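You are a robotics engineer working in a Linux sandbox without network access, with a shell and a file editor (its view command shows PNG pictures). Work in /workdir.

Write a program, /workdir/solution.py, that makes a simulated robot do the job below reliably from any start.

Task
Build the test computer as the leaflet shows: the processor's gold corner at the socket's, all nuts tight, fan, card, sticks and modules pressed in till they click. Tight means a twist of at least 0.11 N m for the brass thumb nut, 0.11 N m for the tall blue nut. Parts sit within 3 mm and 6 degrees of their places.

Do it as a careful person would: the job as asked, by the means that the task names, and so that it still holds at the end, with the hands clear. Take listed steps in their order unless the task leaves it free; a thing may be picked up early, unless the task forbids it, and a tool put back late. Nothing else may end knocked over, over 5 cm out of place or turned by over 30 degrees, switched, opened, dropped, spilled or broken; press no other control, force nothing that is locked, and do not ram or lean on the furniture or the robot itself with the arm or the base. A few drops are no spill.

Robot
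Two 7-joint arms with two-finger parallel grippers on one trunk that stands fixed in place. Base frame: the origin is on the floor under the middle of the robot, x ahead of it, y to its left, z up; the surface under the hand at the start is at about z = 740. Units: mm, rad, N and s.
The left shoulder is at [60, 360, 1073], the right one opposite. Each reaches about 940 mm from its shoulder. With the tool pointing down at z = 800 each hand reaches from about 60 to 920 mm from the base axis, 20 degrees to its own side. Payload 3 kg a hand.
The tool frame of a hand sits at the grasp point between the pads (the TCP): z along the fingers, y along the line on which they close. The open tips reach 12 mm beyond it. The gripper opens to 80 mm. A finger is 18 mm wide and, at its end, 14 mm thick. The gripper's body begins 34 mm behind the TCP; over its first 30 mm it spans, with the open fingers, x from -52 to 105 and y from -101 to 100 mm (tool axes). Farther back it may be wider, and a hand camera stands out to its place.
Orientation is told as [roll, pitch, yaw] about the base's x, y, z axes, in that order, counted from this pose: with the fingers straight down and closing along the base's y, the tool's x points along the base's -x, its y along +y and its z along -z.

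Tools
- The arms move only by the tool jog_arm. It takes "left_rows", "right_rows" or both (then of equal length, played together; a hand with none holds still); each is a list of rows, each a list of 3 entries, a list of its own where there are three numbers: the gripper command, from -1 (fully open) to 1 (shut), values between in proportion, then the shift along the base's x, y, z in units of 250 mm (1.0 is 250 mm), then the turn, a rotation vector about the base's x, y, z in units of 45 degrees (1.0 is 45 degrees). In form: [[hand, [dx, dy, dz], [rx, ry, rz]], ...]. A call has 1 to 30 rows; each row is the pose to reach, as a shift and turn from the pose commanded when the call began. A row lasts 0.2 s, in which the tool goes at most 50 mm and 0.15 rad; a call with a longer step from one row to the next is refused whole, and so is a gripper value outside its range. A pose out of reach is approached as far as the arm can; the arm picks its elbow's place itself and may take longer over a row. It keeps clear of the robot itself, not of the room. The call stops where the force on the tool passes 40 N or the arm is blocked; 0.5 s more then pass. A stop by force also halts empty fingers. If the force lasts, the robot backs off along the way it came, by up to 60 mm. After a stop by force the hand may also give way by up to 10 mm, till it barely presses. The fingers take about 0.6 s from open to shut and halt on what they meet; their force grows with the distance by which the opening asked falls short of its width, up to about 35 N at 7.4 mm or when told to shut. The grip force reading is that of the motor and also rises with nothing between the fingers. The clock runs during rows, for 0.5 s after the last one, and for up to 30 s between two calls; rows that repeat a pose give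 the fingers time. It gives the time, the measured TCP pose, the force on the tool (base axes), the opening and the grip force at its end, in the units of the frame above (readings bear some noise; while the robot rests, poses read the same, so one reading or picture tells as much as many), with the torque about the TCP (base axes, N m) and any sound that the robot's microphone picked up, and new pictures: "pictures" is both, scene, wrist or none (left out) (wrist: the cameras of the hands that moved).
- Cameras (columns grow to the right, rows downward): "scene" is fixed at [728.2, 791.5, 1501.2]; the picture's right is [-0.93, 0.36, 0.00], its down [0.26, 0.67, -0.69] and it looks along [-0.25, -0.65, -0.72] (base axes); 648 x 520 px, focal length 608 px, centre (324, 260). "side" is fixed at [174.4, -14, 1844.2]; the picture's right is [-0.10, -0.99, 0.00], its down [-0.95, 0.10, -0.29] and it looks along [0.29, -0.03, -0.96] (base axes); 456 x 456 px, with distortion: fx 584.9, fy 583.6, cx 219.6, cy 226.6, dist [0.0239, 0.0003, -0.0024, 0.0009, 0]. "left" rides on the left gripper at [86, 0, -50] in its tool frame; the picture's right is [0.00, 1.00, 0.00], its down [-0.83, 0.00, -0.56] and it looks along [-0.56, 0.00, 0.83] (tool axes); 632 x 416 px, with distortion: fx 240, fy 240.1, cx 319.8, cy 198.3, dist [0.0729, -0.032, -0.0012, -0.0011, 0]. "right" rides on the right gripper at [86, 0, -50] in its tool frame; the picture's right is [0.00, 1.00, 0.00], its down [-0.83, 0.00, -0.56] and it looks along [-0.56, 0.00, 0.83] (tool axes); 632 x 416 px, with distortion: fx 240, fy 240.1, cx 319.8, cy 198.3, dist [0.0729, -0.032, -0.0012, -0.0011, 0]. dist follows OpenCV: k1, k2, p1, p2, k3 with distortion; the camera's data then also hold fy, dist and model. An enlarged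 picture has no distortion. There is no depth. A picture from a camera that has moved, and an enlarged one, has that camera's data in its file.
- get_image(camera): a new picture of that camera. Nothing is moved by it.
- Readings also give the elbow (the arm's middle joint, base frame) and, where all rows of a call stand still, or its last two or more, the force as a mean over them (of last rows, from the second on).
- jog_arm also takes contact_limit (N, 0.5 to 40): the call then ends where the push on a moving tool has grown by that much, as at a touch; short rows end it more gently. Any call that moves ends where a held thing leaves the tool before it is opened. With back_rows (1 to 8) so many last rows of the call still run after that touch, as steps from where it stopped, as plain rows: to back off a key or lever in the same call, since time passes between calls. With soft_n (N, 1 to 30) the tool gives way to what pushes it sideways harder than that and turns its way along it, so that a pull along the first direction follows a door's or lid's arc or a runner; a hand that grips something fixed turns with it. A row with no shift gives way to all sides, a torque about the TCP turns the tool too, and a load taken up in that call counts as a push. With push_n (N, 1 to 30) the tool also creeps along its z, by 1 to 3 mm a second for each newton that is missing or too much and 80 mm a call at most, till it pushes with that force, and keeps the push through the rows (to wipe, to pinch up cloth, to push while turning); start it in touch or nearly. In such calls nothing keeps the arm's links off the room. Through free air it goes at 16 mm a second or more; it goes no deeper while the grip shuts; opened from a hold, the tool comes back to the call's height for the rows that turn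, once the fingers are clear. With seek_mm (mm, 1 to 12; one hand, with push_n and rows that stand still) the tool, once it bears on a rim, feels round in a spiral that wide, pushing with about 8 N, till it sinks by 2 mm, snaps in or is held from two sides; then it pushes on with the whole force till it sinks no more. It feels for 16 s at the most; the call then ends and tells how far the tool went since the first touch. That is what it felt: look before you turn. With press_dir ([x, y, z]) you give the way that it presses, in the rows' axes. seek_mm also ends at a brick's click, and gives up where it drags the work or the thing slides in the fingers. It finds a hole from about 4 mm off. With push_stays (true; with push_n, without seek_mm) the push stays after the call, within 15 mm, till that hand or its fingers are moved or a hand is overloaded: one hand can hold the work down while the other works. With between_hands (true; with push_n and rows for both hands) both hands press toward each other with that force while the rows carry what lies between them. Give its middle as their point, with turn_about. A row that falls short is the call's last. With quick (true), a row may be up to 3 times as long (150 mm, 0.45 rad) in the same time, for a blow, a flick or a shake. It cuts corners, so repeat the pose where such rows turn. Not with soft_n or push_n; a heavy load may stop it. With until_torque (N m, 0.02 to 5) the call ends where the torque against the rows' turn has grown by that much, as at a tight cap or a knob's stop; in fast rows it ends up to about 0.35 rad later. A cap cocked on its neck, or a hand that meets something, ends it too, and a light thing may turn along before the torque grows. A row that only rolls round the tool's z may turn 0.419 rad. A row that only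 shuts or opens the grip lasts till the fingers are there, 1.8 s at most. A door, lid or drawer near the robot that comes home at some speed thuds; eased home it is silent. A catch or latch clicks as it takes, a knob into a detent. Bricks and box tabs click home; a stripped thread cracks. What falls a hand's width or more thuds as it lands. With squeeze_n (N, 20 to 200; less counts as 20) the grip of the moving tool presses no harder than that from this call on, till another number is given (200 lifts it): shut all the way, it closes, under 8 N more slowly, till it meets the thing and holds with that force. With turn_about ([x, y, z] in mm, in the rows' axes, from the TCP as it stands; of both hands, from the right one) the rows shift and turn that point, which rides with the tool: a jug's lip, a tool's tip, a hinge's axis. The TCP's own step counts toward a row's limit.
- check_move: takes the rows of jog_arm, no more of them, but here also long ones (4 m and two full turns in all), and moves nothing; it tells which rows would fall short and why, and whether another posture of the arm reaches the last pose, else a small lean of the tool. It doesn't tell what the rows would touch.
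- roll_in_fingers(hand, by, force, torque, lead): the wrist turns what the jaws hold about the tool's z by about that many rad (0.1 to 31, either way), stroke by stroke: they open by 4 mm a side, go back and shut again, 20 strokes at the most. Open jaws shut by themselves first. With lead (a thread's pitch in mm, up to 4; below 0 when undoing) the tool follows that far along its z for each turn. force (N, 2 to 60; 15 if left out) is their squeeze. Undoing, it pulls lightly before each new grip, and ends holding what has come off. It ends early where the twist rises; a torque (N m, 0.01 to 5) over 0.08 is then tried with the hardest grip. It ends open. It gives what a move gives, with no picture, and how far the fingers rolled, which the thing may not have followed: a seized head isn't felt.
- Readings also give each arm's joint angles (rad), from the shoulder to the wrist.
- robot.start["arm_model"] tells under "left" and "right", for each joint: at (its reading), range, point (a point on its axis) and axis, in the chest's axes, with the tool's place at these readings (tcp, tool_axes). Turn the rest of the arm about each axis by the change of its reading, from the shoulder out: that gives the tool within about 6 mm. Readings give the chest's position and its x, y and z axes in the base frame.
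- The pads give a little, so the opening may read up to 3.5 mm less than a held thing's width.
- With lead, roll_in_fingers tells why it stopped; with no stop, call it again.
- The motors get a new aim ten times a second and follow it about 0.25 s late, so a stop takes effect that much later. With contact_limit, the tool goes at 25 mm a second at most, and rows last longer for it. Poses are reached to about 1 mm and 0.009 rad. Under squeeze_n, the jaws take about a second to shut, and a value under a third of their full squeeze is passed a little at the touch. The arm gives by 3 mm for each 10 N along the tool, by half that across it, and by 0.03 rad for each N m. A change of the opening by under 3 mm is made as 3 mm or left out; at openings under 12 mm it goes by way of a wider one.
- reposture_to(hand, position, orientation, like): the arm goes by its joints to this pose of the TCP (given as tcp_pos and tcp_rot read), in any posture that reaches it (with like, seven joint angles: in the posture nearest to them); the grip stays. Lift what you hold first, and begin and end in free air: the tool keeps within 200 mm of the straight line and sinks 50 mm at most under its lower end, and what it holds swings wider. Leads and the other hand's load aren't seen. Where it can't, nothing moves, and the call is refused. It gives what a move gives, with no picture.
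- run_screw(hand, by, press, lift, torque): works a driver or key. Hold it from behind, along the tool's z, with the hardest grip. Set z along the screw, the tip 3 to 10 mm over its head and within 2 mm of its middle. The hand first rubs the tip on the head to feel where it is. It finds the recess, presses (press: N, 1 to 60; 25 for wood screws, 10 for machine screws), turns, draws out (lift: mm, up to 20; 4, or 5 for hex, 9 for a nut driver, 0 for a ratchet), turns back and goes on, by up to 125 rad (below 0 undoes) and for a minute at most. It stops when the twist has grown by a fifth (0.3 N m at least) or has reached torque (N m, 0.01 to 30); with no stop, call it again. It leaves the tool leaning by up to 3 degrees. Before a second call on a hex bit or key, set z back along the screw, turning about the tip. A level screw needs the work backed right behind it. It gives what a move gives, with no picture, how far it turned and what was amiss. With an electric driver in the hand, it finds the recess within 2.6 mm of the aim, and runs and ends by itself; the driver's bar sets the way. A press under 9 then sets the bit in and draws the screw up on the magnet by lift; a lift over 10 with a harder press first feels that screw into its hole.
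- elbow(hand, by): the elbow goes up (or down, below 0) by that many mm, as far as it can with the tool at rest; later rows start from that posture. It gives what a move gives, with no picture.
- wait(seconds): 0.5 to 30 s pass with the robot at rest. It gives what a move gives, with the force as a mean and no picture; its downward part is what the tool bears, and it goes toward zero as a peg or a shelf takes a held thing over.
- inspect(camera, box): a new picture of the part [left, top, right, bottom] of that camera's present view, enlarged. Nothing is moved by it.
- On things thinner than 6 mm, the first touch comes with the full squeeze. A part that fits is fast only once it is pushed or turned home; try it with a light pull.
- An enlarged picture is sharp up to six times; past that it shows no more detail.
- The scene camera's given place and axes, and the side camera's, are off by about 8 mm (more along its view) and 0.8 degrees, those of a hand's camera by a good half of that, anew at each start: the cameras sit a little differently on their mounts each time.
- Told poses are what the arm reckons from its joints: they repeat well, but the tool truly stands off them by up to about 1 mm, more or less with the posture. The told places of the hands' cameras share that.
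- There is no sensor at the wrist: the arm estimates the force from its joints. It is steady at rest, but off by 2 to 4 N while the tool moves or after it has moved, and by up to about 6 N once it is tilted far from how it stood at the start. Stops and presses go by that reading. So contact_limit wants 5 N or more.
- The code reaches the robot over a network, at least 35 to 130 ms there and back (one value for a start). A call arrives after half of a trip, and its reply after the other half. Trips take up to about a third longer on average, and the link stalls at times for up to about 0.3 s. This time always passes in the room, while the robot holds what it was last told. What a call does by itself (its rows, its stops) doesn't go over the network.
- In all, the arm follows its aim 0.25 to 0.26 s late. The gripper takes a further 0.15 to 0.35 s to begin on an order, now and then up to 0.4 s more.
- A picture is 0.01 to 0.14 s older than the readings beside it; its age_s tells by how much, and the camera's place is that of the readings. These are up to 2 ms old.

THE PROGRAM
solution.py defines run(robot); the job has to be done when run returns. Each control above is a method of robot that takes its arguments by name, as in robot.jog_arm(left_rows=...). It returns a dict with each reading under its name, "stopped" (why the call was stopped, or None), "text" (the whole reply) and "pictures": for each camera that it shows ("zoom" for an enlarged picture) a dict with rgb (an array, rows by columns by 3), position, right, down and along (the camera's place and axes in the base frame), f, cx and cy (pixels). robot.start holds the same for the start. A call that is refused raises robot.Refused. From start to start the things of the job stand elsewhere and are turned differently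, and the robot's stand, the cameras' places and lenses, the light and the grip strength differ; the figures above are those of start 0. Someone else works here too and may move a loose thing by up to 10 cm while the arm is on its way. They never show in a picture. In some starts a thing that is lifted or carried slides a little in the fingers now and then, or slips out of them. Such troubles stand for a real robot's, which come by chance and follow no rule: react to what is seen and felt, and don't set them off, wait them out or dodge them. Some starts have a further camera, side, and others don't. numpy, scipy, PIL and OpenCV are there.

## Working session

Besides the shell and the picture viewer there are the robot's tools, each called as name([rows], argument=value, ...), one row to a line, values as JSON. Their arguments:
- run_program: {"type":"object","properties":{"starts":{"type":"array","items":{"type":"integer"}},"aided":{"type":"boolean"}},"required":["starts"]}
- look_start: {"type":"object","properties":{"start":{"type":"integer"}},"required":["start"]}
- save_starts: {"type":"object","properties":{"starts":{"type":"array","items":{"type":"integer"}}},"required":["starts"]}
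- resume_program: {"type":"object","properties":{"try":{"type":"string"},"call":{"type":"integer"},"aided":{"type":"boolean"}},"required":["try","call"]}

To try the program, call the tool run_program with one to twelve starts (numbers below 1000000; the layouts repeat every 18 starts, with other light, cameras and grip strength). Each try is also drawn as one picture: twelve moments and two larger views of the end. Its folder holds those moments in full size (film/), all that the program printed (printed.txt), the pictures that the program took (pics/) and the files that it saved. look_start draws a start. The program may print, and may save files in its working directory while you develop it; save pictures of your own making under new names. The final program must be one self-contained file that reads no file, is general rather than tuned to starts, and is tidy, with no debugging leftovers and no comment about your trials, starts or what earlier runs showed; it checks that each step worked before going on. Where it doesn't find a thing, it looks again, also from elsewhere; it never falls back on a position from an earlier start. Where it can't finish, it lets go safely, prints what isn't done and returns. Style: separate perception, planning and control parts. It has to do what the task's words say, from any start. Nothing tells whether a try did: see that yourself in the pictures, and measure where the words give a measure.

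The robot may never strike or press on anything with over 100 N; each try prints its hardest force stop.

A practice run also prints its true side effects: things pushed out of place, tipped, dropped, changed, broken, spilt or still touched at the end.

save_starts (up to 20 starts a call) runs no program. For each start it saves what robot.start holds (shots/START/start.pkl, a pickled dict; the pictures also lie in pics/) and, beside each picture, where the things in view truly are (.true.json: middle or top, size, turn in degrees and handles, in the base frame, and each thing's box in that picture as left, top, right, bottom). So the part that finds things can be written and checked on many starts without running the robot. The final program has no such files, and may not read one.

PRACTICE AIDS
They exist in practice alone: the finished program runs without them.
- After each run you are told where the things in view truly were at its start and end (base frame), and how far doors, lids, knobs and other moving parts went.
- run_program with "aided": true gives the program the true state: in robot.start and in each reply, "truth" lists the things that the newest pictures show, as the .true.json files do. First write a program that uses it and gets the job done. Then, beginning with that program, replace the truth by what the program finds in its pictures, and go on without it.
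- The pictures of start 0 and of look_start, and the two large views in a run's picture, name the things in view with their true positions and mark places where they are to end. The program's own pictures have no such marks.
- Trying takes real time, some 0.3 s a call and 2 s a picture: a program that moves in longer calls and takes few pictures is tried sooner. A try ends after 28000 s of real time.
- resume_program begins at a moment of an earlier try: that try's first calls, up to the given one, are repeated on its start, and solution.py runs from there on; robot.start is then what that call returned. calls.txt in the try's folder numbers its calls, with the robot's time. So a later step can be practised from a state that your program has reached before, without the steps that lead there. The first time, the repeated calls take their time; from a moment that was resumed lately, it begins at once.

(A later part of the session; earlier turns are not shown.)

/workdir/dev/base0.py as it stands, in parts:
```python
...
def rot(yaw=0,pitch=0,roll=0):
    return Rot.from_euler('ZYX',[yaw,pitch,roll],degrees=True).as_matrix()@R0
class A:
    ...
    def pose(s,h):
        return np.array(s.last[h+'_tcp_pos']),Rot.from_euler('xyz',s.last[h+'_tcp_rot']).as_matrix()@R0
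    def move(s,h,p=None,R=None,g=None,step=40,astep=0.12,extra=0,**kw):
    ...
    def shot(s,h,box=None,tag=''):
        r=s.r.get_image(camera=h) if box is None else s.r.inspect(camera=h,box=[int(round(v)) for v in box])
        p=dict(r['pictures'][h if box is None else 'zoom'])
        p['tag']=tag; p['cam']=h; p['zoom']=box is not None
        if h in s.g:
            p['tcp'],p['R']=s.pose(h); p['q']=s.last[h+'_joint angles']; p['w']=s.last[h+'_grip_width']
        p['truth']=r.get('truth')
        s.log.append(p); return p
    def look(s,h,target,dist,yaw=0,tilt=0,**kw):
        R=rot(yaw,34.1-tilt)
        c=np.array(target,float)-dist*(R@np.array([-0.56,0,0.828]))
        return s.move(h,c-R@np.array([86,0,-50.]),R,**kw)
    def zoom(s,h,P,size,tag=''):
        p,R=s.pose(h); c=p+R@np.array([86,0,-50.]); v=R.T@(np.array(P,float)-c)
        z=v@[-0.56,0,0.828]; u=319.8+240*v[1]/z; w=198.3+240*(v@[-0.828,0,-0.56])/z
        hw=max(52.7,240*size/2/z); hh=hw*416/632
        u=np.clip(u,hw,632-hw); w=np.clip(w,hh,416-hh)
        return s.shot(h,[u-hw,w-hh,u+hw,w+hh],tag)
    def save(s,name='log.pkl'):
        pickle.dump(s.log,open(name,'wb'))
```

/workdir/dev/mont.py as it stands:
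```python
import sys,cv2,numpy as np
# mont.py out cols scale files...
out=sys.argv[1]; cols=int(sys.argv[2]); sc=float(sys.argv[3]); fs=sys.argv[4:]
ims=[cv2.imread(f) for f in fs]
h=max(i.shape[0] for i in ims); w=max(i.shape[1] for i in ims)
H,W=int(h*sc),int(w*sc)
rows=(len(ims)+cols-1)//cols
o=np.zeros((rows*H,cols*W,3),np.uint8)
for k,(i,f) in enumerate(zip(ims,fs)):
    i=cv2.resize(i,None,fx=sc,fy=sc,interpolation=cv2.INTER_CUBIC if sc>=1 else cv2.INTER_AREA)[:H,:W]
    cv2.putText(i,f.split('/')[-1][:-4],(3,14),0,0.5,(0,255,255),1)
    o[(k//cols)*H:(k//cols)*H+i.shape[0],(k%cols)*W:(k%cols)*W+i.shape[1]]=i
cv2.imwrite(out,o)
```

View /workdir/v/m.png

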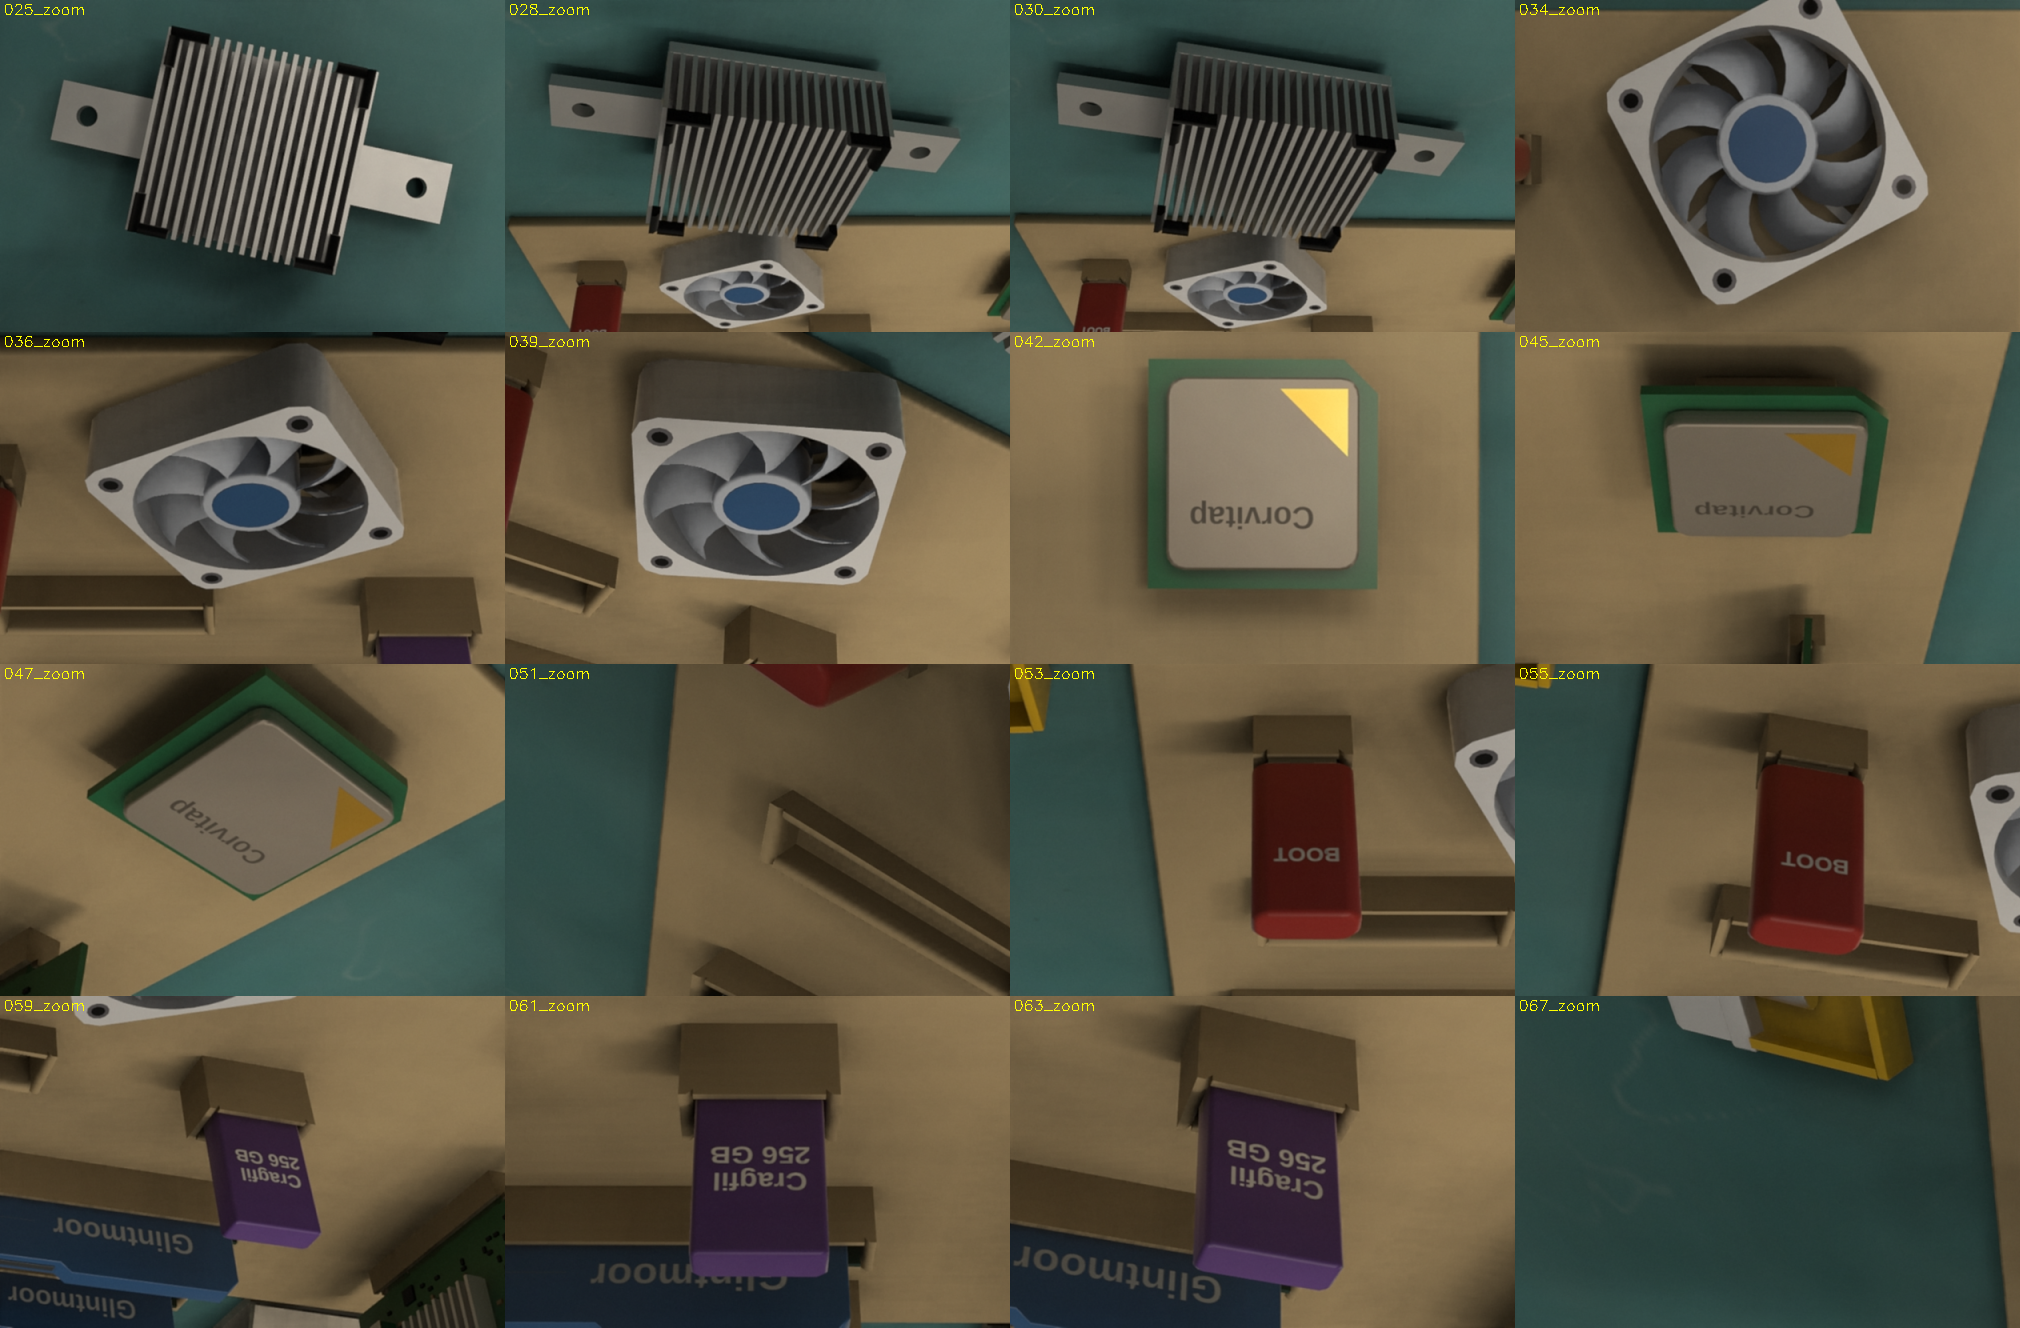

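View /workdir/v/m2.png

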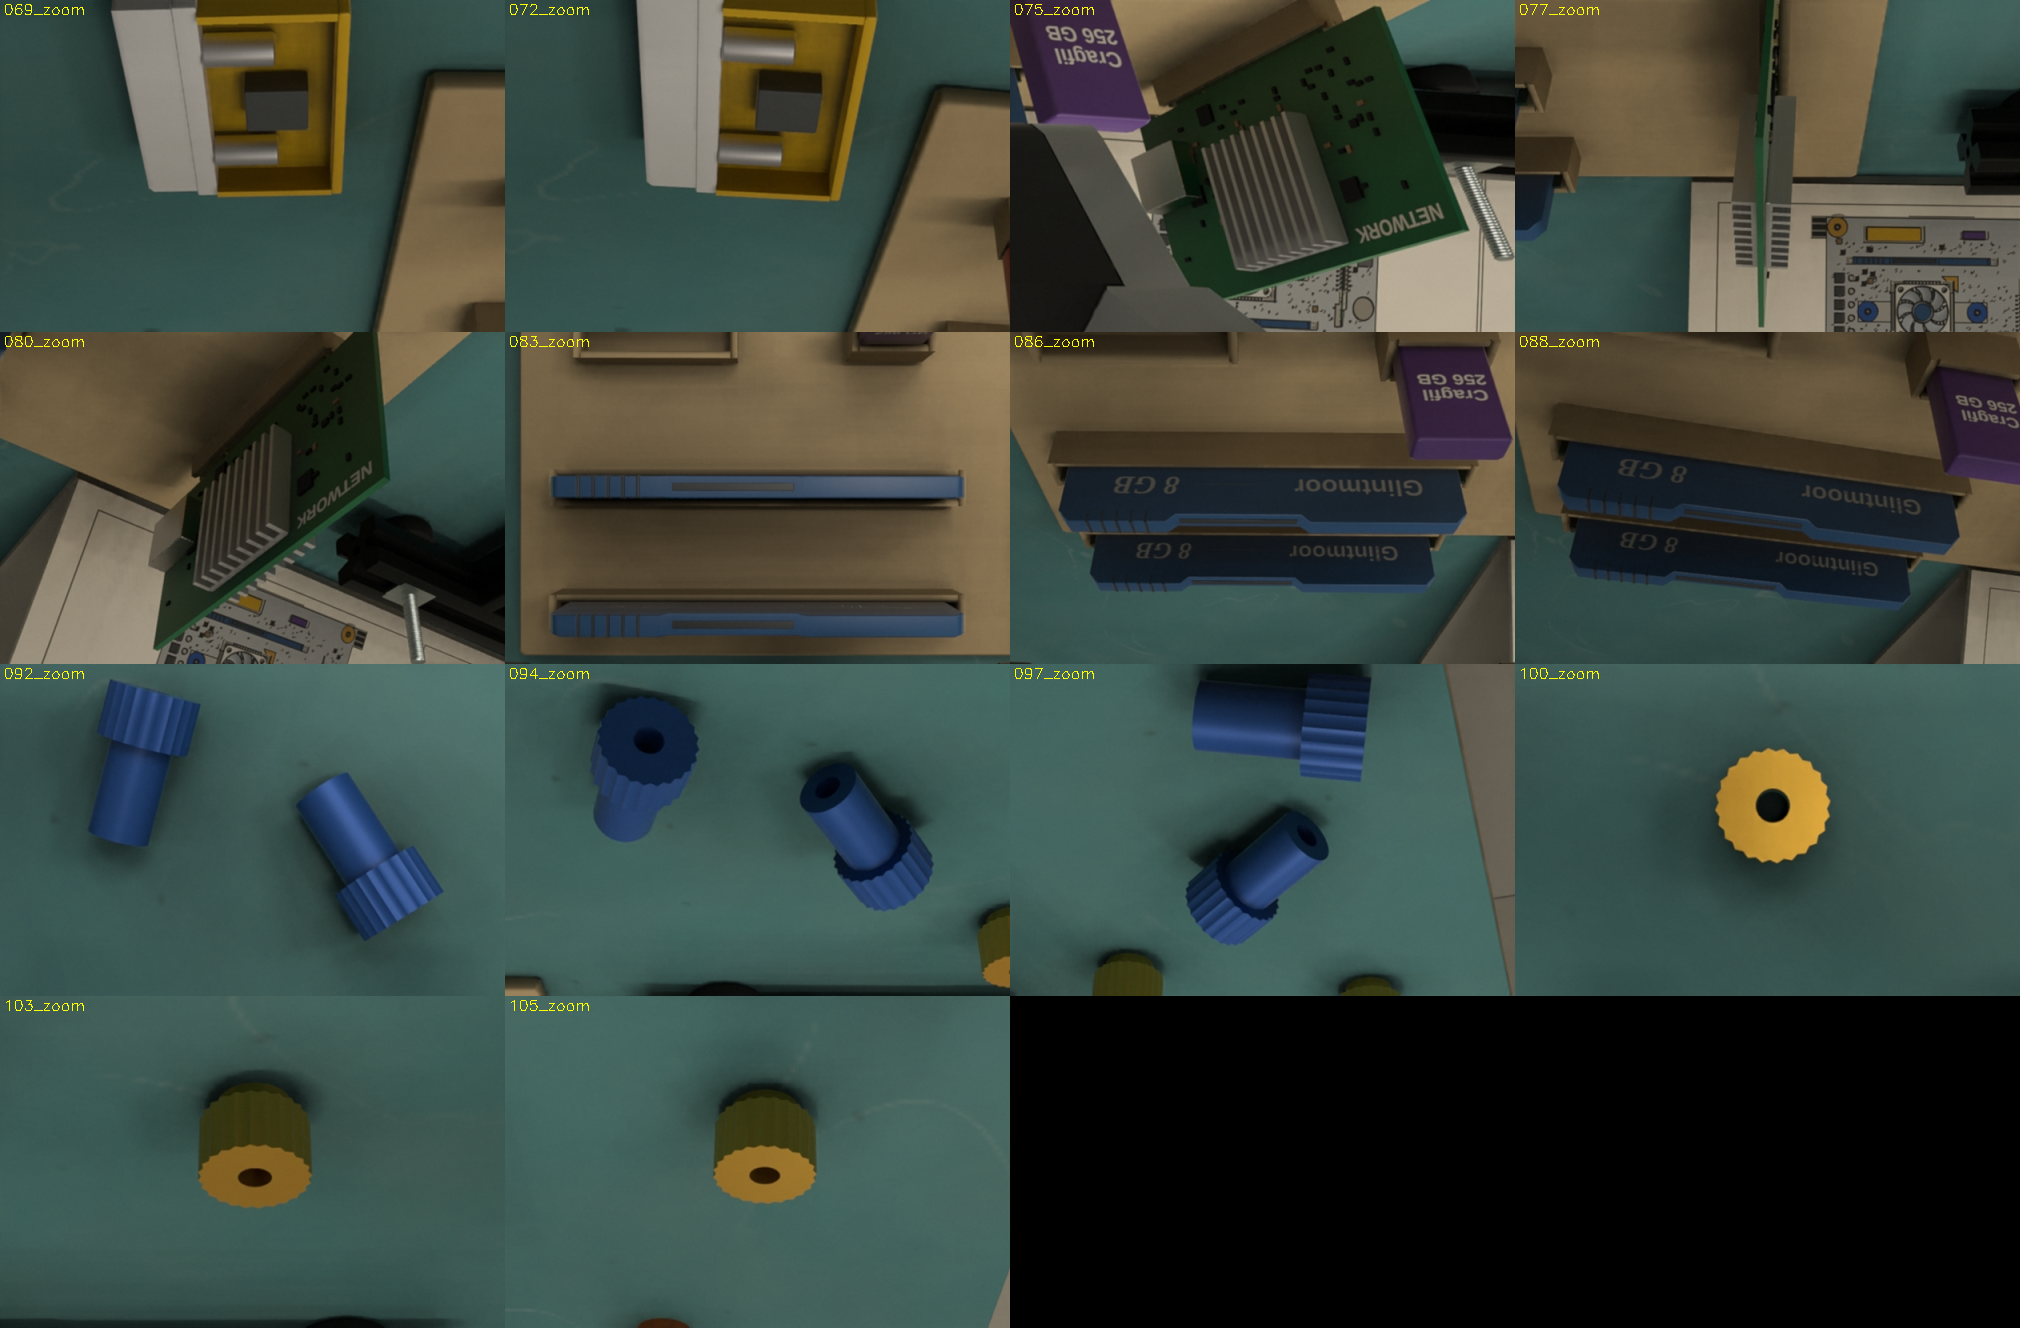

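```bash
cd /workdir; cat > dev/k0.py <<'EOF'
import numpy as np,pickle
from scipy.spatial.transform import Rotation as Rot
st=pickle.load(open('shots/0/start.pkl','rb'))
def fk(h,q):
    m=st['arm_model'][h]; R=np.eye(3); t=np.zeros(3); pts=[]
    for i in range(7):
        p=R@np.array(m['point'][i])+t; a=R@np.array(m['axis'][i]); pts.append(p)
        Q=Rot.from_rotvec(a/np.linalg.norm(a)*(q[i]-m['at'][i])).as_matrix()
        R=Q@R; t=Q@(t-p)+p
    return np.array(pts+[R@np.array(m['tcp'])+t])+st['chest position']
if __name__=='__main__':
  np.set_printoptions(precision=2,suppress=True,linewidth=200)
  for p in pickle.load(open('runs/005_start0/log.pkl','rb')):
    P=fk(p['cam'],p['q'])
    print(p['cam'],p['tag'],np.array(p['q']),'elb',P[3].round(),'wr',P[4].round(),'tcp',p['tcp'],(P[7]-p['tcp']).round(1))
EOF
python3 dev/k0.py; python3 dev/mont.py v/m.png 4 0.75 runs/005_start0/film/*.png
```

```text
left board [ 0.07  0.51  0.03  1.81 -0.43  1.31 -0.56] elb [ 286.  343. 1308.] wr [ 622.  309. 1109.] tcp [621.7 380.6 894.9] [ 0.5 -0.4  0.4]
left boardq [ 0.14  0.55  0.07  1.82 -0.41  1.29 -0.44] elb [ 293.  321. 1299.] wr [ 611.  247. 1081.] tcp [608.3 311.6 865.1] [ 0.2 -0.3  0. ]
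left boardq [ 0.07  0.39  0.03  2.1  -0.46  1.15 -0.48] elb [ 255.  345. 1335.] wr [ 553.  314. 1080.] tcp [551.  379.3 865.7] [-0.1 -0.2 -0.7]
left boardq [ 0.07  0.76  0.02  1.46 -0.42  1.39 -0.61] elb [ 337.  339. 1244.] wr [ 692.  307. 1078.] tcp [693.1 382.3 865.8] [ 0.3 -0.6 -0.2]
left boardq [-0.    0.58 -0.02  1.78 -0.48  1.21 -0.62] elb [ 303.  363. 1292.] wr [ 630.  373. 1076.] tcp [634.4 450.4 864.9] [ 0.1 -0.  -0.2]
left boardobl [-0.42  0.14  0.18  2.44  0.31  0.5  -1.38] elb [ 179.  396. 1375.] wr [ 448.  454. 1094.] tcp [550.2 466.  894.4] [-0.2  0.4  0.1]
left boardobl [-0.03  0.07  0.01  2.55 -0.32  0.38  0.96] elb [ 166.  363. 1382.] wr [ 427.  369. 1089.] tcp [541.3 370.1 895.4] [0.4 0.6 0.1]
left boardobl [-0.57  0.48  0.41  1.9  -0.11  0.96 -2.56] elb [ 257.  447. 1319.] wr [ 590.  474. 1112.] tcp [646.5 458.4 894.6] [ 0.7 -0.1  0.4]
left boardobl [-1.2   1.39  1.58  2.08 -1.51  1.66 -3.65] elb [ 250.  620. 1130.] wr [ 557.  376. 1113.] tcp [606.6 348.9 895. ] [ 0.1 -0.5  0.1]
right sink [0.1  0.42 0.05 2.05 0.07 1.26 0.1 ] elb [ 264. -336. 1327.] wr [ 562. -287. 1076.] tcp [ 517.1 -277.1  855.5] [ 0.3  0.3 -0.2]
right sink [ 0.15  0.07 -0.13  2.71 -2.   -0.    2.03] elb [ 163. -356. 1383.] wr [ 378. -356. 1054.] tcp [ 416.4 -276.8  847.3] [0.2 0.  0.1]
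right sink [-1.38  0.22  1.36  2.78 -1.82  0.21  1.72] elb [ 156. -429. 1378.] wr [ 356. -362. 1046.] tcp [ 416.9 -276.7  847.2] [ 0.1 -0.6 -0.1]
right fan [ 0.32  0.67 -0.24  1.66  0.2   1.44 -0.  ] elb [ 312. -297. 1271.] wr [ 652. -283. 1074.] tcp [ 607.5 -283.1  852.9] [ 0.8 -0.1  0.5]
right fan [ 0.55  0.2  -0.33  2.75  0.09 -0.16  0.14] elb [ 194. -309. 1367.] wr [ 352. -297. 1007.] tcp [ 506.8 -284.1  844.9] [0.5 0.2 0.1]
right fan [-0.78  0.3   0.72  2.66 -0.55 -0.05 -0.13] elb [ 208. -430. 1356.] wr [ 388. -377. 1011.] tcp [ 525.4 -304.1  848.9] [ 0.1 -0.5 -0.3]
right cpu [-0.18  0.85  0.61  1.49 -0.23  1.49  0.48] elb [ 346. -363. 1230.] wr [ 667. -201. 1072.] tcp [ 615.8 -159.7  857.1] [ 0.4  0.1 -0. ]
right cpu [ 0.07  0.26  0.23  2.48 -1.22  0.17  1.46] elb [ 218. -331. 1358.] wr [ 433. -248. 1040.] tcp [ 515.8 -160.9  849.9] [-0.2  0.2 -0.3]
right cpu [-0.67  0.42  0.81  2.5  -0.75  0.09 -0.01] elb [ 240. -425. 1338.] wr [ 435. -305. 1019.] tcp [ 543.6 -193.6  856. ] [-0.  -0.1 -0.2]
right red [-1.01  0.34  1.22  2.48 -0.46  0.37 -0.14] elb [ 195. -430. 1362.] wr [ 443. -292. 1090.] tcp [ 550.2 -208.4  911.2] [0.5 0.2 0. ]
right red [-0.26  0.16  0.07  2.64 -1.27 -0.06  1.08] elb [ 189. -389. 1371.] wr [ 392. -426. 1037.] tcp [ 504.8 -347.7  858.6] [ 0.4 -0.5  0.3]
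right red [-0.78  0.22  0.58  2.67 -0.94 -0.05  0.47] elb [ 188. -422. 1367.] wr [ 382. -420. 1025.] tcp [ 513.  -345.2  858.8] [ 0.5 -0.1 -0. ]
right purple [-1.49  0.19  1.36  2.71 -0.65  0.09  0.23] elb [ 147. -429. 1380.] wr [ 376. -400. 1063.] tcp [ 516.2 -343.7  896.5] [ 0.5 -0.8 -0.4]
right purple [-0.48  0.34  0.59  2.41 -1.26  0.21  1.25] elb [ 233. -399. 1347.] wr [ 466. -324. 1040.] tcp [ 565.1 -240.1  856.9] [-0.1 -0.4 -0.8]
right purple [-0.61  0.38  0.64  2.42 -1.06  0.12  0.68] elb [ 236. -422. 1341.] wr [ 463. -350. 1029.] tcp [ 576.9 -253.6  860.3] [-0.2 -0.4 -0.3]
right yellow [-0.98  0.29  1.08  2.45 -0.55  0.35  0.27] elb [ 192. -427. 1364.] wr [ 457. -334. 1089.] tcp [ 578.7 -272.3  911. ] [-0.2  0.6 -0.3]
right yellow [-0.57  0.23  0.21  2.55 -1.8  -0.1   1.44] elb [ 196. -427. 1362.] wr [ 403. -490. 1034.] tcp [ 488.3 -401.6  846. ] [-0.1  0.1 -0.1]
right yellow [-0.55  0.24  0.16  2.54 -1.74 -0.14  1.25] elb [ 199. -429. 1360.] wr [ 401. -497. 1030.] tcp [ 492.7 -402.1  848.9] [ 0.4 -0.9 -0.9]
right card [-0.59  0.23  0.22  2.56 -1.68 -0.13  1.18] elb [ 195. -428. 1362.] wr [ 400. -489. 1033.] tcp [ 496.9 -395.5  853.3] [ 0.4 -0.4 -0.4]
right card [-0.23  0.45  0.54  2.19 -1.04  0.35  1.17] elb [ 267. -365. 1326.] wr [ 513. -233. 1049.] tcp [ 618.1 -151.9  868.2] [-0.  -0.  -0.2]
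right card [-0.56  0.58  0.79  2.19 -0.81  0.29  0.21] elb [ 278. -429. 1306.] wr [ 525. -282. 1038.] tcp [ 639.1 -178.3  875.5] [0.7 0.7 0. ]
right stick [-0.18  1.15  0.59  0.87 -0.4   1.81  0.27] elb [ 380. -373. 1139.] wr [ 763. -309. 1082.] tcp [ 717.6 -284.7  862.7] [0.3 0.4 0.4]
right stick [-0.39  0.4   0.42  2.31 -1.03  0.18  0.96] elb [ 252. -403. 1334.] wr [ 497. -356. 1031.] tcp [ 617.7 -285.2  855.1] [-0.   0.7 -0. ]
right stick [-0.49  0.43  0.5   2.31 -0.89  0.14  0.59] elb [ 253. -419. 1330.] wr [ 495. -366. 1026.] tcp [ 624.9 -291.3  857.9] [ 0.  -0.6 -0.1]
right blue [-0.25  0.76  0.85  1.9  -0.23  1.24  0.73] elb [ 324. -363. 1266.] wr [ 547. -116. 1057.] tcp [484.7 -57.3 849. ] [ 0.3  0.1 -0.2]
right blue [ 0.17  0.19  0.51  2.6  -1.3   0.33  1.9 ] elb [ 181. -298. 1370.] wr [ 335. -138. 1046.] tcp [382.  -56.4 842.6] [-0.5  0.7 -0.7]
right blue [-0.77  0.45  1.06  2.67 -0.93  0.09 -0.13] elb [ 234. -429. 1341.] wr [ 369. -259. 1014.] tcp [ 426.5 -114.6  850.6] [ 0.9 -0.5 -0. ]
right brass [ 0.16  1.02  0.77  1.37 -0.23  1.4   0.88] elb [ 347. -254. 1187.] wr [ 573.   37. 1049.] tcp [502.2 103.9 847.5] [-0.3  0.1 -0.9]
right brass [ 0.53  0.46  0.42  2.18 -1.07  0.54  1.83] elb [ 223. -226. 1322.] wr [ 346.   17. 1040.] tcp [400.1 104.2 840. ] [ 0.4 -0.2 -0.3]
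right brass [-0.4   0.74  1.02  2.29 -0.92  0.37 -0.29] elb [ 314. -391. 1276.] wr [ 432. -122. 1015.] tcp [457.8  30.4 851.7] [ 0.5 -0.3 -0.1]
```

View /workdir/v/m.png

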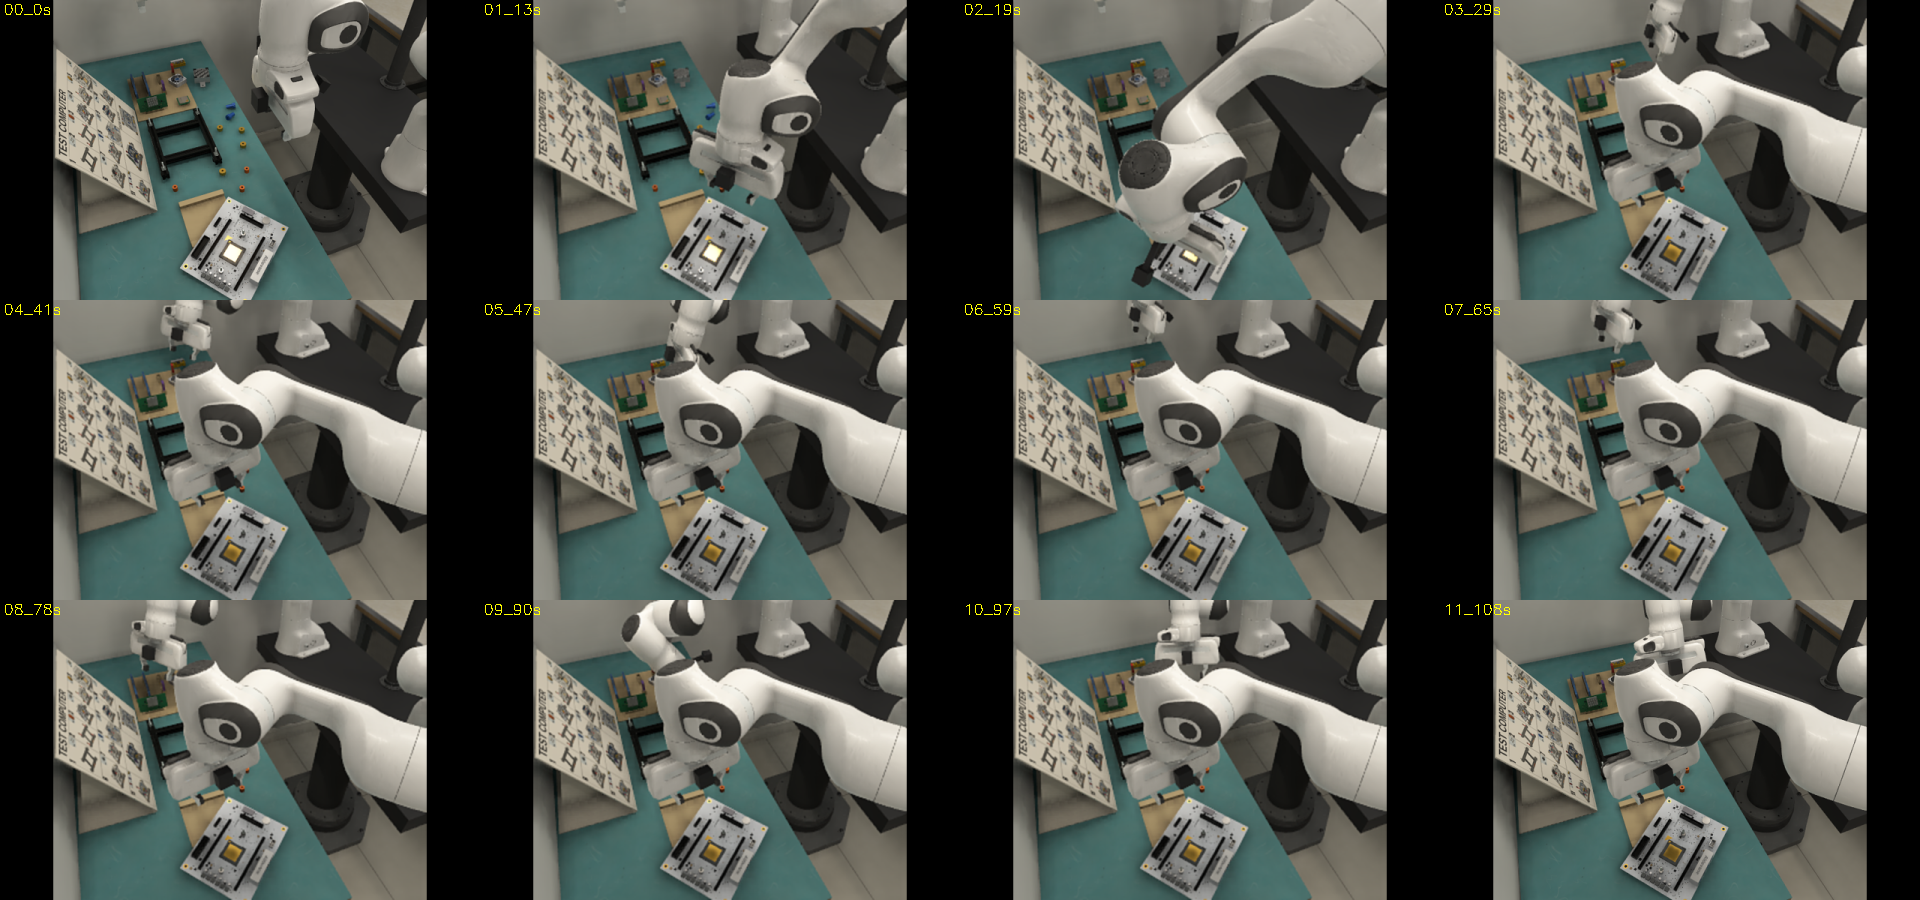

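```bash
cd /workdir; cat > dev/e3.py <<'EOF'
def run(robot):
    a=A(robot)
    # hand shape: left hand looked at by right hand camera
    a.move('left',[560,150,960],rot(0))
    R=rot(90,-40)
    a.move('right',[560,-230,1000],rot(90,0))
    a.move('right',[560,-200,980],rot(90,-30))
    print(a.last['right_joint angles'],a.last['right_elbow'])
    for yw in (0,-90):
        a.move('left',[560,150,960],rot(yw))
        a.shot('right',tag='hand'); a.zoom('right',[560,150,1010],400,'hand'); a.zoom('right',[560,150,970],150,'hand')
    a.move('left',g=1,extra=5);a.zoom('right',[560,150,970],150,'hand')
    a.move('left',g=-1,extra=5)
    a.move('right',[560,-250,1000],rot(0))
    # fingers
    c=np.array([594,414,765.])
    a.move('left',[700,450,900],rot(0))
    for g in (-1,0,0.6,1):
        a.move('left',g=g,extra=5); w=a.last['left_grip_width']
        p,R=a.pose('left')
        for s in ((-1,1) if g<0.5 else (0,)):
            a.zoom('left',p+R@np.array([0,s*(w/2+8),-3]),60,'finger')
    a.shot('left',tag='fingerfull')
    a.move('left',g=-1,extra=5)
    for yw in (0,-45,-90,-135,-180,45,90):
        a.move('left',c+[0,0,140],rot(yw)); a.zoom('left',c,260,'yaw')
    for d in ([60,0,0],[-60,0,0],[0,60,0],[0,-60,0],[0,0,80],[0,0,-50]):
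        a.move('left',c+[0,0,140]+d,rot(0)); a.zoom('left',c,260,'trans')
    for yw,t in ((0,0),(-90,0),(60,0),(-150,10)):
        a.look('left',c,230,yaw=yw,tilt=t); a.zoom('left',c,280,'tilt')
    a.save()
EOF
cat dev/base0.py dev/e3.py > solution.py
```

```text
(no output)
```

run_program(starts=[0,18], aided=true)

```text
start 0: the program ran to its end; ended at 72 s after 62 calls; force stops 0; side effects: none; picture: runs/006_start0/film.png
truly, at the start (base frame, mm): small mainboard middle [594.0, 414.0, 769.0], turned 40.0 degrees; orange board spacer middle [519.0, 255.0, 747.0], turned 14.0 degrees; orange board spacer middle [687.0, 189.0, 747.0], turned -91.0 degrees; orange board spacer middle [483.0, 198.0, 747.0], turned 45.0 degrees; small processor middle [573.0, -160.0, 757.0], turned -90.0 degrees; heat sink middle [474.0, -277.0, 755.0], turned -102.0 degrees; brass thumb nut middle [549.0, 182.0, 747.0], turned 173.0 degrees; brass thumb nut middle [439.0, 43.0, 747.0], turned -76.0 degrees; brass thumb nut middle [458.0, 104.0, 747.0], turned 125.0 degrees; brass thumb nut middle [499.0, 10.0, 747.0], turned 23.0 degrees; tall blue nut middle [430.0, -81.0, 749.0], turned -16.0 degrees; tall blue nut middle [448.0, -34.0, 749.0], turned -148.0 degrees; white sink fan middle [564.0, -283.0, 752.0], turned 117.0 degrees; blue memory stick middle [717.0, -285.0, 762.0], turned -90.0 degrees; blue memory stick middle [675.0, -285.0, 762.0], turned -90.0 degrees; green network card middle [675.0, -152.0, 776.0], turned -90.0 degrees
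truly, at the end (base frame, mm): small mainboard middle [594.0, 414.0, 769.0], turned 40.0 degrees; orange board spacer middle [519.0, 255.0, 747.0], turned 14.0 degrees; orange board spacer middle [687.0, 189.0, 747.0], turned -91.0 degrees; orange board spacer middle [483.0, 198.0, 747.0], turned 45.0 degrees; small processor middle [573.0, -160.0, 757.0], turned -90.0 degrees; heat sink middle [474.0, -277.0, 755.0], turned -102.0 degrees; brass thumb nut middle [549.0, 182.0, 747.0], turned 173.0 degrees; brass thumb nut middle [439.0, 43.0, 747.0], turned -76.0 degrees; brass thumb nut middle [458.0, 104.0, 747.0], turned 125.0 degrees; brass thumb nut middle [499.0, 10.0, 747.0], turned 23.0 degrees; tall blue nut middle [430.0, -81.0, 749.0], turned -16.0 degrees; tall blue nut middle [448.0, -34.0, 749.0], turned -148.0 degrees; white sink fan middle [564.0, -283.0, 752.0], turned 117.0 degrees; blue memory stick middle [717.0, -285.0, 762.0], turned -90.0 degrees; blue memory stick middle [675.0, -285.0, 762.0], turned -90.0 degrees; green network card middle [675.0, -152.0, 776.0], turned -90.0 degrees
[0.094, 0.035, 0.101, 2.323, 0.73, 0.813, -1.892] [152.1, -343.0, 1386.2]

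start 18: the program ran to its end; ended at 71 s after 62 calls; force stops 0; side effects: none; picture: runs/006_start18/film.png
truly, at the start (base frame, mm): small mainboard middle [594.0, 414.0, 769.0], turned 40.0 degrees; orange board spacer middle [519.0, 255.0, 747.0], turned 14.0 degrees; orange board spacer middle [687.0, 189.0, 747.0], turned -91.0 degrees; orange board spacer middle [483.0, 198.0, 747.0], turned 45.0 degrees; small processor middle [573.0, -160.0, 757.0], turned -90.0 degrees; heat sink middle [474.0, -277.0, 755.0], turned -102.0 degrees; brass thumb nut middle [549.0, 182.0, 747.0], turned 173.0 degrees; brass thumb nut middle [439.0, 43.0, 747.0], turned -76.0 degrees; brass thumb nut middle [458.0, 104.0, 747.0], turned 125.0 degrees; brass thumb nut middle [499.0, 10.0, 747.0], turned 23.0 degrees; tall blue nut middle [430.0, -81.0, 749.0], turned -16.0 degrees; tall blue nut middle [448.0, -34.0, 749.0], turned -148.0 degrees; white sink fan middle [564.0, -283.0, 752.0], turned 117.0 degrees; blue memory stick middle [717.0, -285.0, 762.0], turned -90.0 degrees; blue memory stick middle [675.0, -285.0, 762.0], turned -90.0 degrees; green network card middle [675.0, -152.0, 776.0], turned -90.0 degrees
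truly, at the end (base frame, mm): small mainboard middle [594.0, 414.0, 769.0], turned 40.0 degrees; orange board spacer middle [519.0, 255.0, 747.0], turned 14.0 degrees; orange board spacer middle [687.0, 189.0, 747.0], turned -91.0 degrees; orange board spacer middle [483.0, 198.0, 747.0], turned 45.0 degrees; small processor middle [573.0, -160.0, 757.0], turned -90.0 degrees; heat sink middle [474.0, -277.0, 755.0], turned -102.0 degrees; brass thumb nut middle [549.0, 182.0, 747.0], turned 173.0 degrees; brass thumb nut middle [439.0, 43.0, 747.0], turned -76.0 degrees; brass thumb nut middle [458.0, 104.0, 747.0], turned 125.0 degrees; brass thumb nut middle [499.0, 10.0, 747.0], turned 23.0 degrees; tall blue nut middle [430.0, -81.0, 749.0], turned -16.0 degrees; tall blue nut middle [448.0, -34.0, 749.0], turned -148.0 degrees; white sink fan middle [564.0, -283.0, 752.0], turned 117.0 degrees; blue memory stick middle [717.0, -285.0, 762.0], turned -90.0 degrees; blue memory stick middle [675.0, -285.0, 762.0], turned -90.0 degrees; green network card middle [675.0, -152.0, 776.0], turned -90.0 degrees
[0.244, 0.033, -0.052, 2.32, 0.737, 0.822, -1.895] [151.0, -342.0, 1385.9]
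```

```bash
cd /workdir; ls -l --time-style=full-iso runs/006_start0/printed.txt runs/006_start18/printed.txt runs/006_start0/solution.py runs/006_start18/solution.py; F=($(ls runs/006_start0/pics/*.png | tail -n +5)); python3 dev/mont.py v/m.png 3 1.0 ${F[1]} ${F[2]} ${F[4]} ${F[5]} ${F[6]} ${F[7]} ${F[9]} ${F[11]} ${F[12]}
```

```text
-rw-r--r-- 1 agent agent   74 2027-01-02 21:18:17.214616368 +0000 runs/006_start0/printed.txt
-rw-r--r-- 1 agent agent 3726 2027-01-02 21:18:11.394788361 +0000 runs/006_start0/solution.py
-rw-r--r-- 1 agent agent   75 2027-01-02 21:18:17.130616364 +0000 runs/006_start18/printed.txt
-rw-r--r-- 1 agent agent 3726 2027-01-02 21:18:11.720212404 +0000 runs/006_start18/solution.py
```

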